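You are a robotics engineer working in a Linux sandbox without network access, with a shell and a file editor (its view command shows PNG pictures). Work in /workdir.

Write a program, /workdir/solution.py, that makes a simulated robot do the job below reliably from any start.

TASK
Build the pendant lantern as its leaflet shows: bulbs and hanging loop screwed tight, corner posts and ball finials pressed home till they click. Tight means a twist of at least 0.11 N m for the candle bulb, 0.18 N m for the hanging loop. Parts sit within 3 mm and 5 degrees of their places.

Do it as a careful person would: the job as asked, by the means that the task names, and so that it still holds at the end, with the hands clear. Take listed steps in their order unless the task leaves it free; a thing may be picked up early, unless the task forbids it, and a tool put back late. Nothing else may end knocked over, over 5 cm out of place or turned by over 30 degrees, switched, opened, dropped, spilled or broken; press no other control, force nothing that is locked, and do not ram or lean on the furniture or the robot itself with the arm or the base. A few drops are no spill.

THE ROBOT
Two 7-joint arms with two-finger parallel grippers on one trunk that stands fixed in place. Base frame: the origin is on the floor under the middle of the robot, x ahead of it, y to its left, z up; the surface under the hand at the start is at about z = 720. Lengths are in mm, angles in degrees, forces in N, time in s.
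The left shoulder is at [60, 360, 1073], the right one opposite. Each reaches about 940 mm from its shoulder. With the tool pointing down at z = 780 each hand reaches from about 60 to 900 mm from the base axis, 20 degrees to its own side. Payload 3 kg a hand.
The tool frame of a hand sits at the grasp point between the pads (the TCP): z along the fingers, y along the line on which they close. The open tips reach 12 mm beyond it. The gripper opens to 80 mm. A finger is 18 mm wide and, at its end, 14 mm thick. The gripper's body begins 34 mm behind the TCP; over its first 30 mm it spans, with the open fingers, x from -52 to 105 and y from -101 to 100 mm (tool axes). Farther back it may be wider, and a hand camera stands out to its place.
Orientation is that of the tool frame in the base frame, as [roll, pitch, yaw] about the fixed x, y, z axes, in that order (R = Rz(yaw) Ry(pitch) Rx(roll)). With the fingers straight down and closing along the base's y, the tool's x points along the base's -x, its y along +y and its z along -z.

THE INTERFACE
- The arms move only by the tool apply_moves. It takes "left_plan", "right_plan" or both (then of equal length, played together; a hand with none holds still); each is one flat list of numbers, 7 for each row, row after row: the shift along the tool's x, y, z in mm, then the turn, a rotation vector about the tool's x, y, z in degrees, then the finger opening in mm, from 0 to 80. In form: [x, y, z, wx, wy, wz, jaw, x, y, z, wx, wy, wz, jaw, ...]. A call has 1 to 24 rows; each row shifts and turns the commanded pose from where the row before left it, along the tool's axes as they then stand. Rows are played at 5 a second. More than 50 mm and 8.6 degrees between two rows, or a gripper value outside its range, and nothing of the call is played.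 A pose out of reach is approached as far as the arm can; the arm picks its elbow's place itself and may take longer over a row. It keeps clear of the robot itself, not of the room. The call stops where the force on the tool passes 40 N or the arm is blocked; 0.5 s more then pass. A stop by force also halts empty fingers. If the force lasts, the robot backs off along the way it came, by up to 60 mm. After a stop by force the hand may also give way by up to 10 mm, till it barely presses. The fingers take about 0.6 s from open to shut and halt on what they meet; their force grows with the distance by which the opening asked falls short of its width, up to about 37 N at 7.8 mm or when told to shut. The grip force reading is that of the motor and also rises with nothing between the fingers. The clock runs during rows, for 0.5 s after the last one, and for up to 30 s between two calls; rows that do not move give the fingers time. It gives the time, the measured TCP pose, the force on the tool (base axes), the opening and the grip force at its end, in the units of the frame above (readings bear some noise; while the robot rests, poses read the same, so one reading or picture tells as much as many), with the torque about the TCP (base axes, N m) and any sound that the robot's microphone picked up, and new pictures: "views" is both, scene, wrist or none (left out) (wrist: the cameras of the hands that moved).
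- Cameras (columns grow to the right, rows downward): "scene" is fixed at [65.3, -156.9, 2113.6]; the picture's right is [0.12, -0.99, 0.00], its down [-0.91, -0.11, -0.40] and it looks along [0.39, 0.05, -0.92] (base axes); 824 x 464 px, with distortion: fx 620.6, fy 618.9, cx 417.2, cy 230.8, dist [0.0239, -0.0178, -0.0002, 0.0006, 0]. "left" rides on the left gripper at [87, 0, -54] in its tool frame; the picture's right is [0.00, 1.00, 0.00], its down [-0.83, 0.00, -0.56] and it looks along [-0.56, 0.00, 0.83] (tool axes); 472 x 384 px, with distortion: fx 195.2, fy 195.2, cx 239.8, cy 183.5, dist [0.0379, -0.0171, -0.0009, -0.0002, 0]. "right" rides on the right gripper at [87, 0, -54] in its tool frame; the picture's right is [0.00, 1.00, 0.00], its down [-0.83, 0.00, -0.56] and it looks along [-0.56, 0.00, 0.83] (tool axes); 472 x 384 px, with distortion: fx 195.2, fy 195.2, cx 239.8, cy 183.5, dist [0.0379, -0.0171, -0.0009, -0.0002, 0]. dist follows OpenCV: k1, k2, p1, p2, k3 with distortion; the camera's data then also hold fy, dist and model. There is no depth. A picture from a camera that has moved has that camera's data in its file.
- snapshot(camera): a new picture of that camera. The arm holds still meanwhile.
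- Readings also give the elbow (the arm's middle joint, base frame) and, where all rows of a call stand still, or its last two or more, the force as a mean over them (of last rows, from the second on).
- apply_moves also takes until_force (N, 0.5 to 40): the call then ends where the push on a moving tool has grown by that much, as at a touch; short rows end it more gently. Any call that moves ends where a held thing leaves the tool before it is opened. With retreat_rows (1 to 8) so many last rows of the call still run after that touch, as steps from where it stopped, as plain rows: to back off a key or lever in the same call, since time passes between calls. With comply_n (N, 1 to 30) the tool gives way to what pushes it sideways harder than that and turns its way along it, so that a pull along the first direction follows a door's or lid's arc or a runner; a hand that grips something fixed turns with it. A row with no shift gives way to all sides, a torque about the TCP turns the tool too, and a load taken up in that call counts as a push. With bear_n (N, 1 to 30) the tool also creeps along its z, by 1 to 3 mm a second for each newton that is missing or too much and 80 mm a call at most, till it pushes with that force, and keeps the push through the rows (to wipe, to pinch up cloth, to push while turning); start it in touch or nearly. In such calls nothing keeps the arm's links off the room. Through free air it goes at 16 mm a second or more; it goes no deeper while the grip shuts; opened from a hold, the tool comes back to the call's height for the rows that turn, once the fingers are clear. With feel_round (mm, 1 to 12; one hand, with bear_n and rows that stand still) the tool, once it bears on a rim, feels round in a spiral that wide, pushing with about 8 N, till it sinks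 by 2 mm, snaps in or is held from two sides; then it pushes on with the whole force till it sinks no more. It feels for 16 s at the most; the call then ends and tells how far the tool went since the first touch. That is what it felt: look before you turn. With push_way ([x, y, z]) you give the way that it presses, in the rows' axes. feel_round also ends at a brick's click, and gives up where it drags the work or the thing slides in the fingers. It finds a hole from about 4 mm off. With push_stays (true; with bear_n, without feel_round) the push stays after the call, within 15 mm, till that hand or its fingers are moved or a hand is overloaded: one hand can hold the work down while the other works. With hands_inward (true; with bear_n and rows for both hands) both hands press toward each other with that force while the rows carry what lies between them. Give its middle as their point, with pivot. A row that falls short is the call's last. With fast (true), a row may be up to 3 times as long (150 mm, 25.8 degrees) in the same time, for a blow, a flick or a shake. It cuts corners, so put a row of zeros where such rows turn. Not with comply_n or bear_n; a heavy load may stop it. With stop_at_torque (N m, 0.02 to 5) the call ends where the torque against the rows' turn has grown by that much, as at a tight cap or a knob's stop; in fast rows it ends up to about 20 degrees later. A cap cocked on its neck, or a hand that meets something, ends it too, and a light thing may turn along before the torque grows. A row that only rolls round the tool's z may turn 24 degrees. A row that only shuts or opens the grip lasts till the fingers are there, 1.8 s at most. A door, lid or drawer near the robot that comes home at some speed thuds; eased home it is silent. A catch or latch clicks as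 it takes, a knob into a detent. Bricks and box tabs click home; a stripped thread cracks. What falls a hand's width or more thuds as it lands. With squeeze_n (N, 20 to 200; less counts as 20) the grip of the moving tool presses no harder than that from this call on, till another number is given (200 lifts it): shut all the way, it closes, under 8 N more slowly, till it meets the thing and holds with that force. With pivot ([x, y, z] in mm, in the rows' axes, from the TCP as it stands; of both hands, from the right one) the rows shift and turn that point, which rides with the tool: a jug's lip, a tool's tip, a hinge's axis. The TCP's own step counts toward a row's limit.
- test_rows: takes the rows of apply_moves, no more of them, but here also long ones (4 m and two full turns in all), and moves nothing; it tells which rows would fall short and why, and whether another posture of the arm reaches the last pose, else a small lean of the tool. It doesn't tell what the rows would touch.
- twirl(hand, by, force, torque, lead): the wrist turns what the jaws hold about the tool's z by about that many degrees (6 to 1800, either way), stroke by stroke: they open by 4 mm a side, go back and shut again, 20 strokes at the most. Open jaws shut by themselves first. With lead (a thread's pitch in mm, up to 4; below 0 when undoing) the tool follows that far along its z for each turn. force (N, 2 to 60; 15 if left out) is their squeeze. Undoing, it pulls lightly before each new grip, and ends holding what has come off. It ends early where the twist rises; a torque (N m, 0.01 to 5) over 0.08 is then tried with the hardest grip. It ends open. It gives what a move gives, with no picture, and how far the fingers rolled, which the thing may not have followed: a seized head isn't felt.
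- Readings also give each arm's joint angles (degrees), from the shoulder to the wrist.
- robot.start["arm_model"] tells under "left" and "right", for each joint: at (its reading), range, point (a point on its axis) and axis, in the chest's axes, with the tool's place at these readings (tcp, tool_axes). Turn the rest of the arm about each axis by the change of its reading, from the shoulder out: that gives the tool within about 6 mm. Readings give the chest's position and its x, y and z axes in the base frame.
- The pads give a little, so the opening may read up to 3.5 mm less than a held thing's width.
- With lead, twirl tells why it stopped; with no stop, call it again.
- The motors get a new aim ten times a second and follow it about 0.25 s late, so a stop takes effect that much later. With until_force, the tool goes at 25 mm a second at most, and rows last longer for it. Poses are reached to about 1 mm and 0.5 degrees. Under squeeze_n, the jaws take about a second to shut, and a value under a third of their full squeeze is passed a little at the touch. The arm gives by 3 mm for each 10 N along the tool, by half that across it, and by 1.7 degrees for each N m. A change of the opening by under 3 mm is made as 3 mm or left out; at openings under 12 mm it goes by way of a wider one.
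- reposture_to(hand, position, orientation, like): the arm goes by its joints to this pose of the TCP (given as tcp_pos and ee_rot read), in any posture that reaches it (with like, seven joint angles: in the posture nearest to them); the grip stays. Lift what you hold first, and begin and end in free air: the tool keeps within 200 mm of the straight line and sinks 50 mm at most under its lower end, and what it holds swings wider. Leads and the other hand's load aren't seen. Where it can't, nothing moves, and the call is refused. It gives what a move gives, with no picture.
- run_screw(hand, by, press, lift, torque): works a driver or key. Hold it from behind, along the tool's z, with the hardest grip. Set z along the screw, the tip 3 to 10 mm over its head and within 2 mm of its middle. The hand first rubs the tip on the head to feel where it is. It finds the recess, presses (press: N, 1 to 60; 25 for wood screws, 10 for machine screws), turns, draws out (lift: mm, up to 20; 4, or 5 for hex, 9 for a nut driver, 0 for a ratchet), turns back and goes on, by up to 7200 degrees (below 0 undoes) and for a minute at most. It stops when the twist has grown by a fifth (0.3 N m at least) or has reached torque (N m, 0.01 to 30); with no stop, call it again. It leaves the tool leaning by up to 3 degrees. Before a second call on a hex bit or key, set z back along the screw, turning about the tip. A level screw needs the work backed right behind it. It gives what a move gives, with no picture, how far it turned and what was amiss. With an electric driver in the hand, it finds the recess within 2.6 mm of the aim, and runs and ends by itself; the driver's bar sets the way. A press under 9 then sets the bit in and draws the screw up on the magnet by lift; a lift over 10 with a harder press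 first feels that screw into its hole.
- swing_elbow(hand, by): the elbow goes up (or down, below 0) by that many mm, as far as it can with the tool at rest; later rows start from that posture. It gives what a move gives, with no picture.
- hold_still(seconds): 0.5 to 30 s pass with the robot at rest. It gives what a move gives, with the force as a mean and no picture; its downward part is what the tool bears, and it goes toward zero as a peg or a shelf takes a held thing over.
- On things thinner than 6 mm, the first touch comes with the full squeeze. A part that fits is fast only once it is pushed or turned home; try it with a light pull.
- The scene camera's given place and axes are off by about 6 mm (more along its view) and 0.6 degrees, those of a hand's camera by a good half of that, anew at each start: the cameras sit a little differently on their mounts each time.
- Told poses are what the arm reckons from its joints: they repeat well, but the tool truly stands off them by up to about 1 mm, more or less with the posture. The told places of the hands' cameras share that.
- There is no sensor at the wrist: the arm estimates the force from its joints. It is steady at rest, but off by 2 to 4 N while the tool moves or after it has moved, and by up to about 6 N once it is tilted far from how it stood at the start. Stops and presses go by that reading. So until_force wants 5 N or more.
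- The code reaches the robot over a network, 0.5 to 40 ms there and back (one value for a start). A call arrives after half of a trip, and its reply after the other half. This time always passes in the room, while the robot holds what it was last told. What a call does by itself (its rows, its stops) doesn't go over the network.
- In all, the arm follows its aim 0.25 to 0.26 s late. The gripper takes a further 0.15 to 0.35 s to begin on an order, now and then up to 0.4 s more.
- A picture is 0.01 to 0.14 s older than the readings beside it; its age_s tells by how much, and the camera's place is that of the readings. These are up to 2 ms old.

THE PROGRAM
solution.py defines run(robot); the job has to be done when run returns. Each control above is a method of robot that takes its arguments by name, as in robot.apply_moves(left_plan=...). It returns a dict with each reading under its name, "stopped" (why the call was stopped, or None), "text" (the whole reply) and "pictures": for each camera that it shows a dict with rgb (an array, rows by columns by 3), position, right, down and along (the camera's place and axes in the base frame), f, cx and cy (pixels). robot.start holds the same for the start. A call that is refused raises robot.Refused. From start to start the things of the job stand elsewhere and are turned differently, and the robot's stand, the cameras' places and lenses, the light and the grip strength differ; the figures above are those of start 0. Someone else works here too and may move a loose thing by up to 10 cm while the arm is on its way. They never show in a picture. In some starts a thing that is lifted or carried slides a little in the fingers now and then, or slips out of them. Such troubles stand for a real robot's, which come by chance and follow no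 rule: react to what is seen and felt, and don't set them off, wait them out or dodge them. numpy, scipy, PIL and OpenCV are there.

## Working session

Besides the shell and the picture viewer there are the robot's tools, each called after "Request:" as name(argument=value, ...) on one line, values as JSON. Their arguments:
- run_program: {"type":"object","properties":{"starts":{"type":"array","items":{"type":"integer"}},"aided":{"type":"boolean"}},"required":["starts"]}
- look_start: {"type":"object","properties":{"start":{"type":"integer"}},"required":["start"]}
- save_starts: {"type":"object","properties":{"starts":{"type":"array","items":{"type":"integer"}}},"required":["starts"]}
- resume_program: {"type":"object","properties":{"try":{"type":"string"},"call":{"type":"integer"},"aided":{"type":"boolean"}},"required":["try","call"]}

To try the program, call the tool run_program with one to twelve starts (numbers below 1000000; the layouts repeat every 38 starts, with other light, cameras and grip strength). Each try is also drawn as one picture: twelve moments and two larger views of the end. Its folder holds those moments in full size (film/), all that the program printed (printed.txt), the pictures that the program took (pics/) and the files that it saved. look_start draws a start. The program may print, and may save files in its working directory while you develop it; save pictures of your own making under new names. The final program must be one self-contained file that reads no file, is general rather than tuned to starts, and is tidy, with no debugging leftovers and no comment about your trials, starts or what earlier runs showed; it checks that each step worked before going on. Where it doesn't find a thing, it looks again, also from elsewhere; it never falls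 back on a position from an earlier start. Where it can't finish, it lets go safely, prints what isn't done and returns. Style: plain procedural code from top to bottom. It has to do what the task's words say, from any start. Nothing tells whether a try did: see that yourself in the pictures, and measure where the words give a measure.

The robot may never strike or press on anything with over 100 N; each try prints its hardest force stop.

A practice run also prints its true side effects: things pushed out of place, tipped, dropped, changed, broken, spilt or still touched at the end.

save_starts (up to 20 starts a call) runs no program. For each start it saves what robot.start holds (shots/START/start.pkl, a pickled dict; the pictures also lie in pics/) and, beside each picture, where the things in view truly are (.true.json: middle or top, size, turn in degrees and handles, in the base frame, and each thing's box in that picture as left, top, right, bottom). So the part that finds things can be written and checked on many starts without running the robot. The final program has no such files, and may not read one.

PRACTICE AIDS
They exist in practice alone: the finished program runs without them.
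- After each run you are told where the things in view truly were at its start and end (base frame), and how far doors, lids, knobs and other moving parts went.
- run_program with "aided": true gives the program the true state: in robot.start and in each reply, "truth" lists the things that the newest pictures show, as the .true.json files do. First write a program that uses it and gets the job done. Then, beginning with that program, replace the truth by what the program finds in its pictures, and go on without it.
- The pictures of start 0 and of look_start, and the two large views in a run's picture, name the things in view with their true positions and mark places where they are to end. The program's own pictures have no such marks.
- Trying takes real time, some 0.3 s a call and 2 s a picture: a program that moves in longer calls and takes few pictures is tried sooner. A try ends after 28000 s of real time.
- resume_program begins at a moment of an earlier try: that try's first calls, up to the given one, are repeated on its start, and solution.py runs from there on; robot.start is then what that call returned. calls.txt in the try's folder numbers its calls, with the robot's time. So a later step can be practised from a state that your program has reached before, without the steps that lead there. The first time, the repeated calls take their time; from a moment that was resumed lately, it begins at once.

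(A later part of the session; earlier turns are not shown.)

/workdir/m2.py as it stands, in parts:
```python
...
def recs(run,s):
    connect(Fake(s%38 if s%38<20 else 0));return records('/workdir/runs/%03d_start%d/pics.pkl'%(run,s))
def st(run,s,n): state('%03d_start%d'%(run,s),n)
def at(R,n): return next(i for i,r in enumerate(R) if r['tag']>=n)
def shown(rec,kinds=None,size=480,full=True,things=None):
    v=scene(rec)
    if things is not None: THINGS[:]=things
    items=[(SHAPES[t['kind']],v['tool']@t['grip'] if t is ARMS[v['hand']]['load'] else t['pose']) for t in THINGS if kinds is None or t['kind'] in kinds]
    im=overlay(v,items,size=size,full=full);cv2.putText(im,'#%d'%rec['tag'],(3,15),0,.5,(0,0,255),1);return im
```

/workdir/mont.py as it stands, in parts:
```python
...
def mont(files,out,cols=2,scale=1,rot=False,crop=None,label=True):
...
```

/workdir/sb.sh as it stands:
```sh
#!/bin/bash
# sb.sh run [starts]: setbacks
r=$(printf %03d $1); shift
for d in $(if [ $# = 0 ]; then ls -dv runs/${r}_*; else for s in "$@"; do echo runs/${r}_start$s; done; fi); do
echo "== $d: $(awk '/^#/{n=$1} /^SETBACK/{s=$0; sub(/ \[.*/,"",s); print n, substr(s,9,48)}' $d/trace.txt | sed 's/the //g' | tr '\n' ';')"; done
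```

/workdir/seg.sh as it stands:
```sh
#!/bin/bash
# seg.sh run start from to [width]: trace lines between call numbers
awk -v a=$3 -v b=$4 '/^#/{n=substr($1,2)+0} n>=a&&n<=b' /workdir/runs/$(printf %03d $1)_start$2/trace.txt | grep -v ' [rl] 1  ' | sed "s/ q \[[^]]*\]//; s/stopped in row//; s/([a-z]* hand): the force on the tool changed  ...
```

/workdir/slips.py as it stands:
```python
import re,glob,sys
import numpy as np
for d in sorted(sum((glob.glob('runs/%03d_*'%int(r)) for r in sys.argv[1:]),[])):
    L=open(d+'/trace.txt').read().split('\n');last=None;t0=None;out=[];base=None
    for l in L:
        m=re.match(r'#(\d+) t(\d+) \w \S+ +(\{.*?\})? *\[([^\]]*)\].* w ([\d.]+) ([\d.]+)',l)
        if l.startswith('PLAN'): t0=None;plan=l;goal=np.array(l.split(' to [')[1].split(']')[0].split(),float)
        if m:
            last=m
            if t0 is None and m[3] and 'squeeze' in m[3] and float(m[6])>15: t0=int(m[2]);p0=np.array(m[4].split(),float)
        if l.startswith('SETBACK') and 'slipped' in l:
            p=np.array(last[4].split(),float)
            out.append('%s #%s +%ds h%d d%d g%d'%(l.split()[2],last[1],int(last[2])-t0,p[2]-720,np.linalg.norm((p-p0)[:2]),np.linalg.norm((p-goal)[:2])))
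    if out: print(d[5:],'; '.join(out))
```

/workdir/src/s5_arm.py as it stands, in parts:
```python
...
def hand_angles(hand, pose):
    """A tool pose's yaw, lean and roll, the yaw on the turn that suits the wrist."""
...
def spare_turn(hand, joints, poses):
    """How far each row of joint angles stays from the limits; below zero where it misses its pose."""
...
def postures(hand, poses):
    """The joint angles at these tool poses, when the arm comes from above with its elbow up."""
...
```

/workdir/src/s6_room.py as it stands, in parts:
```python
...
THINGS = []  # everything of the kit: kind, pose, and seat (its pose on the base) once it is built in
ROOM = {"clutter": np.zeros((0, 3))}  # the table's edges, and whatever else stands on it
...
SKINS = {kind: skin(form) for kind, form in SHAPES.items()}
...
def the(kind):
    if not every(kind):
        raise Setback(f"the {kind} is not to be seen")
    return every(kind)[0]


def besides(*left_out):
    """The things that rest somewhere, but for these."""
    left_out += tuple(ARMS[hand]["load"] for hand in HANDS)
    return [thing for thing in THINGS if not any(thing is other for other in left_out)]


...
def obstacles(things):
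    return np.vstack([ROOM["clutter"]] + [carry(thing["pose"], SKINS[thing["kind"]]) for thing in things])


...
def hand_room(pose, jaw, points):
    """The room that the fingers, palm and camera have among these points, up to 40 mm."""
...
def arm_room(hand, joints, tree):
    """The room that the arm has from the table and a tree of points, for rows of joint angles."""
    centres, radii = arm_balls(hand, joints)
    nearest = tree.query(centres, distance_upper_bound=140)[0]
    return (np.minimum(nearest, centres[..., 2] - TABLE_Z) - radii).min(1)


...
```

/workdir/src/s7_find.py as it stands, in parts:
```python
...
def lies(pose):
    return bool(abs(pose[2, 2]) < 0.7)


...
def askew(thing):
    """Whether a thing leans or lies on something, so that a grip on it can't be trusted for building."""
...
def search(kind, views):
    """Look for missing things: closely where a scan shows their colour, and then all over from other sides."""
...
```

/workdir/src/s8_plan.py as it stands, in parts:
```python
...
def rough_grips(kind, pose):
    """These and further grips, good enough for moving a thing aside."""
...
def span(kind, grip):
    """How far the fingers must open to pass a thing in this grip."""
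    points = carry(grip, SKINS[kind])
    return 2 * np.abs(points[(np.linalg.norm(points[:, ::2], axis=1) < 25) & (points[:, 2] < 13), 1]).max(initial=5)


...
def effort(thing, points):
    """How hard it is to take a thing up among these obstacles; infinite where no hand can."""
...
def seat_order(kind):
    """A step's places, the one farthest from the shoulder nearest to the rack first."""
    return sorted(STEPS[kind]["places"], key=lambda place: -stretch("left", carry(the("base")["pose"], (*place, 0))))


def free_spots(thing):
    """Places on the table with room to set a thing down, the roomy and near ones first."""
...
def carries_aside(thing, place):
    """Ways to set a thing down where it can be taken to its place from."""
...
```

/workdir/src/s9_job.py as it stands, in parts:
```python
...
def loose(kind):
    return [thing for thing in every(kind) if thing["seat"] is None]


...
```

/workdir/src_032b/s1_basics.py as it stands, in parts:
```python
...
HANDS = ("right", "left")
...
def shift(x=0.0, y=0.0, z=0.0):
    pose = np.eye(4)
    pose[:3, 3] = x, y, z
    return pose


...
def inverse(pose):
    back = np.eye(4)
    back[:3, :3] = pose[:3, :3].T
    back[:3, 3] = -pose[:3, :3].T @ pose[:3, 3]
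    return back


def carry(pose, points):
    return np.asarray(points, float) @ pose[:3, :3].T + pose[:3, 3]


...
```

```bash
cd /workdir; ./sb.sh 36 | cut -c1-420; python3 slips.py 36; grep "^PLAN\|^PUSH\|^SETBACK" runs/036_start41/trace.txt | sed 's/  */ /g; s/\[ /[/g; s/ \]/]/g; s/ \[.build.*//' | grep -n "loop\|PUSH" | cut -c1-200 | head -14
```

```text
== runs/036_start38: #555 post slipped out of fingers;#714 finial slipped out of fingers;
== runs/036_start39: 
== runs/036_start40: #145 stopped in row 6 (right hand): held thing le;#146 cup slipped out of fingers;#687 finial slipped out of fingers;
== runs/036_start41: #74 a bulb had to be pushed into open;#122 a bulb had to be pushed into open;#340 fingers did not close on loop;#392 a loop had to be pushed into open;#442 a loop had to be pushed into open;#1026 no loop is within reach;#1068 no loop is within reach;#1110 no loop is within reach;#1150 no loop is within reach;#1191 no loop is within reach;#1232 no loop is within reach;#1272 no loop is within reach
== runs/036_start42: #191 sleeve slid in fingers;
== runs/036_start44: #73 a cup is no longer where it was;
== runs/036_start45: #765 loop slipped out of fingers;#817 loop slipped out of fingers;#868 loop slipped out of fingers;
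== runs/036_start46: 
== runs/036_start47: #250 stopped in row 6 (right hand): held thing le;#251 loop slipped out of fingers;#538 post slipped out of fingers;#667 a post had to be pushed into open;#729 a post had to be pushed into open;#774 post does not look as it did;#819 post does not look as it did;#883 a post had to be pushed into open;#947 a post had to be pushed into open;#992 right hand fell short;
== runs/036_start49: #71 a cup is no longer where it was;
== runs/036_start50: #108 stopped in row 6 (right hand): held thing le;#109 cup slipped out of fingers;#630 finial slipped out of fingers;
== runs/036_start51: #507 apply_moves was refused: row 1 steps farther tha;
036_start38 post #555 +5s h220 d212 g267; finial #714 +9s h220 d0 g381
036_start40 cup #146 +5s h24 d0 g471; finial #687 +19s h258 d195 g189
036_start45 loop #765 +1s h48 d0 g323; loop #817 +1s h53 d0 g325; loop #868 +1s h48 d0 g323
036_start47 loop #251 +4s h37 d0 g268; post #538 +8s h220 d242 g56
036_start50 cup #109 +5s h24 d0 g220; finial #630 +7s h165 d26 g316
1:PUSH bulb right [724.7 -451.8 739.8] tilt 96.0 dir 152 yaw -118.0 [697.5 -411.4 758.8] [67.5 -0. 0.] [682.1 -448.4 758.8]
3:PUSH bulb right [666.9 -382.6 740.3] tilt 96.6 dir -33 yaw 56.8 [707.7 -387.6 761.2] [67.5 -20. 0.] [692.4 -424.6 761.2]
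11:PLAN loop right [887.1 -125.8 734.8] tilt 103.4 dir -74 yaw 15.7 pick [195.7 30. 0.] to [536.7 -370. 734.8] [-90. 30. -0.2]
12:SETBACK the fingers did not close on the loop
13:PUSH loop right [912.6 -137.7 734.8] tilt 103.5 dir -72 yaw 18.4 [914.6 -175.4 746.9] [180. 45. 0.] [874.6 -175.4 746.9]
14:SETBACK a loop had to be pushed into the open
15:PUSH loop right [915.9 -136.8 734.8] tilt 103.7 dir -75 yaw 15.4 [904.4 -152.9 756.6] [202.5 30. 0.] [889.1 -189.9 756.6]
16:SETBACK a loop had to be pushed into the open
33:SETBACK no loop is within reach
34:SETBACK no loop is within reach
35:SETBACK no loop is within reach
36:SETBACK no loop is within reach
37:SETBACK no loop is within reach
38:SETBACK no loop is within reach
```

```bash
cd /workdir; ./seg.sh 36 41 330 341 170;./seg.sh 36 41 384 392 150; ./seg.sh 36 41 434 442 150; cat > f36.py <<'EOF'
exec(open('m2.py').read())
R=recs(36,41)
i=at(R,334)
ims=[shown(R[5],['loop'],520,things=R[20]['things']),shown(R[i],['loop'],520),shown(R[i],['loop'],520,full=False)]
mont(ims,'/workdir/v/a.png',3)
EOF
python3 f36.py
```

```text
#330 t576 r 4 jaw [663.2 -57.7 799.3] [178.6 15.2 0.1] F [0. -0.2 0.5] w 39.7 0.1 
#331 t578 r 6 [663.6 -57.7 844.4] [178.6 15.2 0.] F [-0.5 1.1 -0.8] w 39.7 0.1 
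#333 look 79
 fit base sight_lantern moved [-0.6 -0.2 -0.2] [0.1 0.1 -0.1] agree 1.00 ERR [-0. -0.3 0.8] tilt 0.2/0.0
 SIGHT base 263 1.00
 fit sleeve check_seat moved [0.2 0.1 0.9] [-0. 0. -0.] agree 0.96 ERR [0.1 -0.5 1.6] tilt 0.0/0.0
 SEAT sleeve [0.2 0.1 0.9] 0.96
PLAN loop right [887.1 -125.8 734.8] tilt 103.4 dir -74 yaw 15.7 pick [195.7 30. 0.] to [536.7 -370. 734.8] [-90. 30. -0.2]
#334 t599 r 11 [889.5 -149.4 780.8] [195.9 30. 0.2] F [-1.2 1.3 -0.7] w 67.6 0.0 
#336 look 80
 fit loop look_again moved [-0.5 -0.1 0.] [-0.1 -1.3 0.3] agree 0.67 
 fit loop look_again moved [-2.3 2.1 -0.] [-0. 1.7 -0.4] agree 0.14 
#337 t601 r 4 jaw [889.5 -149.3 781.1] [195.9 30. 0.2] F [-1.2 1.5 -0.5] w 67.6 0.1 
#339 t604 r 8 uf10.0} [889.2 -149.4 736.3] [194.5 30. 0.1] F [-0.6 1.1 0.] w 67.6 0.0 
#340 t606 r 4 jaw [889.3 -149.2 737.4] [194.5 30. 0.1] F [-1.7 0.9 2.9] w 13.9 30.2 
SETBACK the fingers did not close on the loop ['build', 'clear_ahead', 'transfer', 'take', 'close_on']
#341 t608 r 4 jaw [889.2 -149.4 736.8] [194.5 30. 0.1] F [-1.6 0.9 1.] w 23.9 0.2 
#384 look 92
 fit base take_stock moved [-0.2 -0. 0.] [0. -0. 0.1] agree 0.85 ERR [-0.3 -0.4 1.] tilt 0.0/0.0
CHECKPOINT 384 scanned
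CHECKPOINT 384 surveyed
PUSH loop right [912.6 -137.7 734.8] tilt 103.5 dir -72 yaw 18.4 [914.6 -175.4 746.9] [180. 45. 0.] [874.6 -175.4 746.9]
#385 t691 l 19 [379.4 559.5 1079.5] [30.1 -0.1 0.1] F [2.7 -1.7 -0.7] w 80.0 0.1 
#386 t696 r 24 [820.3 -237.6 841.1] [144.2 36.6 0.] F [-1. 1.3 -1.5] w 13.6 0.1 
#387 t698 r 6 [912.1 -171.1 791.8] [180.3 44.6 -0.] F [-2.3 1.1 -1.7] w 13.6 0.0 
#388 t700 r 4 jaw [912.1 -171.1 791.8] [180.3 44.7 0.] F [-2.3 1. -1.3] w 0.0 23.0 
#389 t703 r 12 uf7.0} [912.3 -170.9 747.2] [180.4 44.7 -0.1] F [-0.1 1. 2.9] w 0.0 23.5 
#390 t707 r 20 uf10.0} [872.3 -170.1 745.9] [180.4 44.7 -0.1] F [-0.6 1. 0.1] w 0.0 23.4 
#391 t708 r 2 [876.4 -171.7 746.1] [180.4 44.6 -0.1] F [-0.7 1.1 0.4] w 0.0 23.3 
#392 t710 r 6 [876.6 -171. 791.9] [180.4 44.7 -0.1] F [0.7 2.5 0.6] w 0.0 23.5 
SETBACK a loop had to be pushed into the open ['build', 'clear_ahead', 'push_out']
#434 look 104
 fit base take_stock moved [-0. 0.1 -0.] [0. 0. -0.] agree 0.84 ERR [-0.4 -0.3 1.] tilt 0.0/0.0
CHECKPOINT 434 scanned
CHECKPOINT 434 surveyed
PUSH loop right [915.9 -136.8 734.8] tilt 103.7 dir -75 yaw 15.4 [904.4 -152.9 756.6] [202.5 30. 0.] [889.1 -189.9 756.6]
#435 t793 l 19 [379.3 560.4 1080.2] [30. -0.1 -0.1] F [0.6 -1. -1.6] w 80.0 0.1 
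#436 t798 r 24 [772.7 -255.5 871.4] [144.4 22.4 0.1] F [0.4 1. -0.2] w 13.9 0.0 
#437 t800 r 9 [903.9 -153.8 800.8] [202.8 29.9 0.1] F [-0.6 0.9 -0.4] w 13.9 0.0 
#438 t802 r 4 jaw [904.3 -153.8 801.2] [202.7 29.9 0.1] F [-0.8 0.9 -0.3] w 0.0 23.2 
#439 t805 r 12 uf7.0} [903.7 -153.8 756.9] [202.7 29.9 0.1] F [-0.3 1.7 0.3] w 0.0 23.4 
#440 t810 r 20 uf10.0} [889.2 -190.3 757.3] [202.6 30. 0.1] F [-0.4 0.2 -0.1] w 0.0 22.9 
#441 t811 r 3 [890.2 -186.8 757.3] [202.6 30. 0.1] F [-0.6 1.1 0.6] w 0.0 22.9 
#442 t812 r 6 [890.7 -187. 802.1] [202.6 30. 0.1] F [-0.4 1. 0.] w 0.0 23.3 
SETBACK a loop had to be pushed into the open ['build', 'clear_ahead', 'push_out']
```

View /workdir/v/a.png

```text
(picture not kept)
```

```bash
cd /workdir; grep "^PLAN loop" runs/036_start45/trace.txt | sed 's/  */ /g' | cut -c1-200; ./seg.sh 36 45 760 765 170 | grep -v PLAN; echo; ./seg.sh 36 51 500 508 230; cat > f36.py <<'EOF'
exec(open('m2.py').read())
st(36,41,384)
t=the('loop');t['pose']=shift(-25.5,11.9)@t['pose']
pts=obstacles(besides(t))
print(ROOM['edges'])
rows=[]
for c,g in rough_grips('loop',t['pose']):
    tool=t['pose']@inverse(g);j=span('loop',g)+6
    if j<50: rows.append((c,min(hand_room(shift(z=u)@tool,j,pts) for u in (0,15,30,45)),j,tool))
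rows.sort(key=lambda r:r[0])
for r in rows[:10]:
    h='right';print('%.1f'%r[0],'%.1f'%r[1],'%.0f'%r[2],hand_angles(h,r[3]),spare_turn(h,postures(h,[r[3]]),np.array([r[3]])),arm_room(h,postures(h,[r[3]]),cKDTree(pts)))
EOF
python3 f36.py
```

```text
PLAN loop right [ 480.9 -335.4 734.7] tilt 103.4 dir -41 yaw 48.7 pick [-41.3 48.4 0. ] to [678.7 -80.2 973.5] [ 88. -55. -0.]
PLAN loop right [ 479.2 -336.8 734.7] tilt 103.2 dir -41 yaw 48.8 pick [138.8 -28.2 -0. ] to [678.1 -80.2 973.5] [162.9 75. -0. ]
PLAN loop right [ 479.2 -334.4 734.8] tilt 103.2 dir -41 yaw 48.5 pick [-41.5 48.2 0. ] to [678.2 -80.1 973.5] [ 88. -55. 0.]
PLAN loop right [ 479.3 -329.5 734.7] tilt 103.0 dir -44 yaw 45.8 pick [135.8 -28. -0. ] to [678.3 -80.1 973.5] [163. 75. -0.]
#760 look 140
 fit loop look_again moved [-0.1 0.5 0.] [-0.1 1.7 -0.4] agree 0.88 
 fit loop look_again moved [-3.8 3.4 -0.] [0. -0.4 0.1] agree 0.11 
#761 t1655 r 4 jaw [486.6 -340.8 781.4] [-41.3 48.4 -0.1] F [1.2 -1.5 0.5] w 50.8 0.0 
#763 t1658 r 8 uf10.0} [486.7 -340.6 736.1] [-39.6 48.4 -0.] F [1.4 -2.3 0.8] w 50.8 0.0 
#764 t1660 r 4 jaw [486.7 -340.6 736.] [-39.6 48.4 -0.] F [1.6 -2.5 0.7] w 24.5 27.2 
#765 t1661 r 6 [486.9 -340.7 768.5] [-39.7 48.3 0.1] F [1.3 -1.8 -1.1] w 0.0 20.9 5 (right hand): the held thing left the tool; the commanded pose is now the measured one
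SETBACK the loop slipped out of the fingers ['build', 'build_in', 'bring', 'transfer', 'take', 'rise', 'move', 'play']

#501 t996 l 8 uf10.0} [400.9 -239.4 735.6] [-228.7 -6. 0.5] F [0.2 1.1 2.1] w 37.2 0.0 
#502 t998 l 4 jaw [400.5 -239.5 735.6] [-228.7 -5.9 0.1] F [1.2 0.3 1.6] w 30.0 31.3 
#503 t1000 l 6 [400.3 -239.3 780.9] [-228.7 -5.9 0.1] F [0.2 1.5 0.9] w 30.0 31.1 
#505 look 105
 held bulb true-belief in tool [-1.8 -0.4 -0.8] tilt 95.9/97.0
#506 t1005 l 24 [400.5 -239.4 831.1] [-173.2 81.8 -0.1] F [1. 2.3 1.1] w 30.0 30.9 {'left hand out of reach, approached as far as the arm can': "row 19 (row 19: the arm would meet the robot's body; short by 0.0 mm and 7.0 degrees)
#507 REFUSED apply_moves was refused: row 1 steps farther than a row can; nothing moved
SETBACK apply_moves was refused: row 1 steps farther than a row can; nothing moved ['build', 'build_in', 'bring', 'transfer', 'insert', 'check_load', 'travel', 'make_way', 'go_if_clear', 'play', 'command', 'command']
#508 t1007 r 4 jaw [377.1 -559.4 1080.3] [-30.5 -0.1 0.3] F [0.9 0.4 0.2] w 46.3 0.1 
[[   -0.    -1.  -850.]
 [    1.    -0. -1130.]
 [   -1.     0.   490.]
 [   -0.     1.  -400.]]
1.0 23.7 41 [108.44 -13.54   0.01] [-1.] [112.7]
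1.0 2.9 41 [108.44 -28.54   0.01] [-1.] [102.5]
1.0 4.8 41 [-71.56  48.54  -0.01] [-1.] [66.29]
1.0 23.7 41 [-71.56  13.54  -0.01] [-1.] [112.7]
2.0 16.0 41 [108.44   1.46   0.01] [-1.] [82.61]
2.0 10.2 41 [108.44  16.46   0.01] [-1.] [63.25]
2.0 22.7 41 [-71.56  33.54  -0.01] [-1.] [87.37]
2.0 14.4 41 [-71.56  -6.46  -0.01] [-1.] [75.98]
3.0 1.5 34 [108.44  31.46   0.01] [-1.] [41.4]
3.0 5.1 38 [-71.56 -26.46  -0.01] [-1.] [50.43]
```

```bash
cd /workdir; cat > loops.py <<'EOF'
import re,glob,sys
out=[]
for d in sorted(sum((glob.glob('runs/%03d_*'%int(r)) for r in sys.argv[2:]),[])):
    T=open(d+'/trace.txt').read().split('\nPLAN ')[1:]
    for p in T:
        if not p.startswith(sys.argv[1]): continue
        l=p.split('\n')[0];tilt=float(re.search(r'tilt ([\d.]+)',l)[1]);dr=float(re.search(r'dir (\S+)',l)[1]);y,le,ro=map(float,re.search(r'pick \[([^\]]*)',l)[1].split())
        m=[x for x in re.finditer(r"squeeze_n.: 200\}.* w ([\d.]+) ([\d.]+)",p) if float(x[2])>15]
        if not m: continue
        sb=re.search('SETBACK (.{30})',p)
        off=(y-dr+180)%360-180
        out.append((tilt>45,round(abs(off)/10)*10 if tilt>45 else 0,round(le),m[0][1],'X' if sb else ''))
import collections
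g=collections.defaultdict(list)
for o in out: g[o[:3]].append(o[3]+o[4])
for k in sorted(g): print(k,' '.join(g[k]) if len(g[k])<14 else '%d picks; X: %s; %s..%s'%(len(g[k]),[x for x in g[k] if 'X' in x],min(g[k]),max(g[k])))
EOF
python3 loops.py loop 30 32 33 36; python3 loops.py finial 30 32 33 36; grep "^PLAN\|^PUSH\|^SETBACK\|^IDENT" runs/036_start47/trace.txt | sed 's/  */ /g; s/\[ /[/g; s/ \]/]/g; s/ \[.build.*//' | tail -22 | cut -c1-190
```

```text
(True, 0, -26) 24.4 23.7 24.5
(True, 0, 48) 24.4 24.6 24.4 24.3 24.4X 24.5X 24.5X
(True, 0, 49) 24.4 24.4 24.5 24.4 24.2 24.3 24.5
(True, 0, 57) 24.6
(True, 20, -25) 24.0
(True, 70, 30) 49.1
(True, 80, 30) 49.8 49.8 49.8 50.0X
(True, 90, -15) 49.9 50.0 50.0
(True, 90, 0) 49.9
(True, 90, 30) 49.9 13.9X
(True, 90, 35) 0.0X
(True, 90, 40) 49.6X
(True, 170, 45) 24.3 24.5
(True, 180, -28) 24.1 24.2 24.1 24.0 24.4 24.4 24.5X 24.5
(True, 180, -14) 24.2 24.0 24.1 24.0 24.4 24.2 24.1
(True, 180, -13) 24.1 24.2 24.2 24.1 24.1 24.2
(True, 180, 2) 24.5
(True, 180, 31) 24.4X 24.4
(False, 0, 0) 16.8
(True, 0, -24) 16.4 16.6
(True, 0, -4) 43 picks; X: ['17.2X', '16.9X', '16.9X', '16.8X', '16.8X']; 16.5..17.2X
(True, 0, 16) 16.8 16.8 16.3
(True, 0, 31) 16.6X 16.9 16.5 16.6X 16.9 16.4 16.5 16.8
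(True, 0, 41) 16.6 16.8
(True, 0, 51) 16.7
(True, 20, 15) 16.6
(True, 30, -25) 16.6 16.5
(True, 90, -15) 28.1 28.1 28.1 28.1
(True, 90, 0) 28.1 28.0 28.3 28.3
(True, 90, 15) 28.1
(True, 90, 40) 28.2X 28.0 28.1 28.2
(True, 180, -21) 16.8 16.8 16.8 16.8
(True, 180, -11) 19 picks; X: ['16.7X', '16.8X', '16.8X']; 16.3..16.9
(True, 180, 4) 52 picks; X: ['16.9X', '16.9X']; 16.6..17.1
(True, 180, 19) 16.8 16.7 16.8 16.9X 16.8 16.6 16.8 16.6 16.7 16.6
(True, 180, 34) 16.8X 16.7 16.8 16.7
SETBACK the post slipped out of the fingers
IDENTIFY post [781.1 119.2 736.9] 37 4 None ([857.0, 149.0, 736.0], 90, 113.0)
IDENTIFY post [910.9 173.1 737.6] 48 2 [767.9 112.3 736.] tilt 89.9 dir 23 yaw 113.0 ([857.0, 149.0, 736.0], 90, 113.0)
PLAN post left [784.4 380.6 728.] tilt 0.4 dir 30 yaw 8.7 pick [-171.3 -0.4 0.2] to [783.5 79.5 730.] [-170.6 -0. -0.]
PLAN post left [839.9 389.7 728.] tilt 0.2 dir 37 yaw 7.8 pick [7.8 0.1 -0.1] to [663.8 -88.5 730.] [9.5 -0. 0.]
PUSH post left [767.9 112.3 736.] tilt 89.9 dir 23 yaw 113.0 [834.2 170.1 751.9] [-45. -20. 0.] [862.5 198.4 751.9]
SETBACK a post had to be pushed into the open
IDENTIFY post [780.5 118.1 735.7] 29 4 [767.5 112.3 736.9] tilt 89.9 dir 23 yaw 113.0 ([857.0, 149.0, 736.0], 90, 113.0)
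PUSH post left [767.5 112.3 736.9] tilt 89.9 dir 23 yaw 113.0 [748.3 112.7 754.9] [-67.5 -20. 0.] [785.2 128. 754.9]
SETBACK a post had to be pushed into the open
PLAN post left [181.5 291.2 725.9] tilt 90.0 dir 90 yaw -179.8 pick [90.2 45. -0.] to [639.4 55.6 730.] [-80.4 -45. -0.]
SETBACK the post does not look as it did
PLAN post left [181.5 290.7 725.9] tilt 90.0 dir 90 yaw -179.9 pick [90.1 45. -0.] to [639.1 56.2 730.] [-80.4 -45. -0.]
SETBACK the post does not look as it did
IDENTIFY post [782. 118.8 737.1] 41 4 [769. 111.9 739.7] tilt 90.0 dir 23 yaw 112.9 ([857.0, 150.0, 736.0], 90, 113.0)
PUSH post left [769. 111.9 739.7] tilt 90.0 dir 23 yaw 112.9 [922.1 156.7 757.5] [-202.5 45. 0.] [906.8 193.6 757.5]
SETBACK a post had to be pushed into the open
IDENTIFY post [799.4 112.8 739.2] 76 4 [775.2 96.3 739.6] tilt 89.7 dir 31 yaw 121.3 ([858.0, 147.0, 736.0], 90, 121.0)
PUSH post left [775.2 96.3 739.6] tilt 89.7 dir 31 yaw 121.3 [848.9 160.7 757.9] [-67.5 -20. 0.] [812. 145.4 757.9]
SETBACK a post had to be pushed into the open
PLAN post right [181.5 290.5 726.] tilt 90.0 dir 90 yaw -179.8 pick [270.2 15. 0.] to [648.8 -381.2 726.] [45. 15. 0.]
SETBACK the right hand fell short
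```

```bash
cd /workdir; cat > f36.py <<'EOF'
exec(open('m2.py').read())
R=recs(36,47)
ns=sorted(int(f.split('_')[-1][:-4]) for f in glob.glob('runs/036_start47/state_*'));print(ns)
n=[k for k in ns if k>538][1]
st(36,47,n);T=list(THINGS);print(n,ROOM['edges'])
i=at(R,540)
print([(r['tag'],r['who'][-1]) for r in R[i:i+20]])
ims=[shown(R[j],['post'],520,things=T) for j in (i+8,i+11,i+13,i+16,i+17)]+[shown(R[at(R,773)],['post'],520)]
mont(ims,'/workdir/v/a.png',3)
EOF
python3 f36.py; ./seg.sh 36 47 528 538 150
```

```text
[68, 97, 126, 154, 181, 208, 294, 308, 347, 379, 405, 438, 463, 494, 526, 581, 602, 631, 661, 709, 722, 771, 816, 861, 875, 927, 940, 989]
602 [[   -0.    -1.  -850.]
 [    1.    -0. -1140.]
 [   -1.     0.   490.]
 [   -0.     1.  -450.]]
[(546, 'scan'), (549, 'scan'), (552, 'scan'), (555, 'scan'), (558, 'scan'), (561, 'scan'), (566, 'scan'), (569, 'scan'), (572, 'scan'), (575, 'scan'), (578, 'scan'), (581, 'scan'), (585, 'close_views'), (588, 'close_views'), (591, 'close_views'), (594, 'close_views'), (598, 'close_views'), (602, 'close_views'), (606, 'take'), (613, 'insert')]
#528 t1190 l 5 [732.2 373.6 937.5] [5.1 0.5 -0.5] F [-0.8 -0.2 3.3] w 28.1 0.0 
#530 look 97
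 fit post look_again moved [0. 0.7 -0.] [0.2 0.2 2.] agree 0.84 ERR [-1.4 0.7 0.2] tilt 0.6/0.0
#531 t1192 l 4 jaw [732.2 373.5 937.7] [5.1 0.5 -0.5] F [-0.7 -0.3 3.2] w 28.1 0.0 
#533 t1195 l 8 uf10.0} [731.7 372.9 893.8] [7.5 0.8 0.1] F [-0.7 -0.7 1.6] w 28.1 0.0 
#534 t1196 l 4 jaw [731.7 372.9 893.7] [7.5 0.7 0.1] F [-0.7 -0.8 1.5] w 11.9 32.4 
#535 t1198 l 6 [731.1 373.2 938.3] [7.5 0.8 0.1] F [-0.4 0.3 -0.2] w 11.9 32.1 
#537 look 98
 held post true-belief in tool [-1. -1.2 -0.4] tilt 0.8/0.0
#538 t1204 l 24 [779.8 135.4 940.8] [9.3 0.1 0.2] F [-0.3 0.3 0.6] w 0.0 24.7 20 (left hand): the held thing left the tool; the commanded pose is now 
SETBACK the post slipped out of the fingers ['build', 'build_in', 'bring', 'transfer', 'insert', 'check_load', 'travel', 'make_way', 'go_if_clear', 'p
```

View /workdir/v/a.png

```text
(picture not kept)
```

```bash
cd /workdir; cat > why.py <<'EOF'
def why(t,n=12,ways=None):
    k=t['kind'];pts=obstacles(besides(t));tree=cKDTree(pts);rows=[]
    W=ways or rough_grips(k,t['pose'])
    tools=[t['pose']@inverse(g) for _,g in W]
    for h in HANDS:
        q=postures(h,tools);sp=spare_turn(h,q,np.array(tools));ar=arm_room(h,q,tree)
        for (c,g),tool,s,a in zip(W,tools,sp,ar):
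            j=span(k,g)+6
            r=min(hand_room(shift(z=u)@tool,j,pts) for u in (0,15,30,45))
            rows.append((min(r-1,s-2,a-3)+.01*min(r,5)+.01*min(s,5),h,r,s,a,j,tool))
    rows.sort(key=lambda r:-r[0]);print(len(W),'grips')
    for m,h,r,s,a,j,tool in rows[:n]:
        blk=[o['kind'] for o in besides(t) if hand_room(tool,j,carry(o['pose'],SKINS[o['kind']]))<=1]+['clutter']*int(hand_room(tool,j,ROOM['clutter'])<=1)
        print(h,'room %.1f spare %.0f arm %.0f jaw %.0f'%(r,s,a,j),tool[:3,3].round(),hand_angles(h,tool).round(),blk)
EOF
cat > f36.py <<'EOF'
exec(open('m2.py').read());exec(open('why.py').read())
st(36,47,602)
t=[p for p in loose('post') if lies(p['pose'])][0]
why(t)
print(effort(t,obstacles(besides(t))), askew(t))
t0=time.time();W=carries_aside(t,seat_order('post')[-1]);print(len(W),time.time()-t0)
print([s[:2] for s in free_spots(t)])
EOF
python3 f36.py
```

```text
58 grips
left room 0.7 spare 29 arm 38 jaw 18 [782. 118. 744.] [23. -0. -0.] ['base']
left room 0.7 spare 29 arm 38 jaw 18 [782. 118. 744.] [-157.   -0.    0.] ['base']
left room -1.0 spare 12 arm 26 jaw 18 [892. 165. 747.] [-157.   35.    0.] ['roof']
left room -1.0 spare 16 arm 33 jaw 18 [892. 165. 747.] [-157.   40.    0.] ['roof']
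left room -1.0 spare 25 arm 29 jaw 18 [865. 153. 747.] [-157.   35.    0.] ['roof']
left room -1.0 spare 24 arm 35 jaw 18 [865. 153. 747.] [-157.   40.    0.] ['roof']
left room -1.0 spare 29 arm 31 jaw 18 [837. 142. 747.] [-157.   35.    0.] ['bulb', 'roof']
left room -1.0 spare 28 arm 19 jaw 18 [837. 142. 747.] [-157.   40.    0.] ['bulb', 'roof']
left room -1.0 spare 14 arm 41 jaw 18 [809. 130. 744.] [23. -0. -0.] ['roof']
left room -1.0 spare 14 arm 41 jaw 18 [809. 130. 744.] [-157.   -0.    0.] ['roof']
left room -1.0 spare 33 arm 14 jaw 18 [809. 130. 747.] [-157.   35.    0.] ['sleeve', 'bulb', 'roof']
left room -1.0 spare 30 arm 4 jaw 18 [809. 130. 747.] [-157.   40.    0.] ['base', 'sleeve', 'bulb', 'roof']
inf True
0 0.4649500846862793
[array([ 660., -450.]), array([ 580., -450.]), array([ 620., -510.]), array([600., 130.]), array([ 700., -510.]), array([580., 350.]), array([ 740., -450.]), array([640., 250.]), array([580., -30.]), array([ 820., -190.]), array([ 780., -510.]), array([ 820., -450.])]
```

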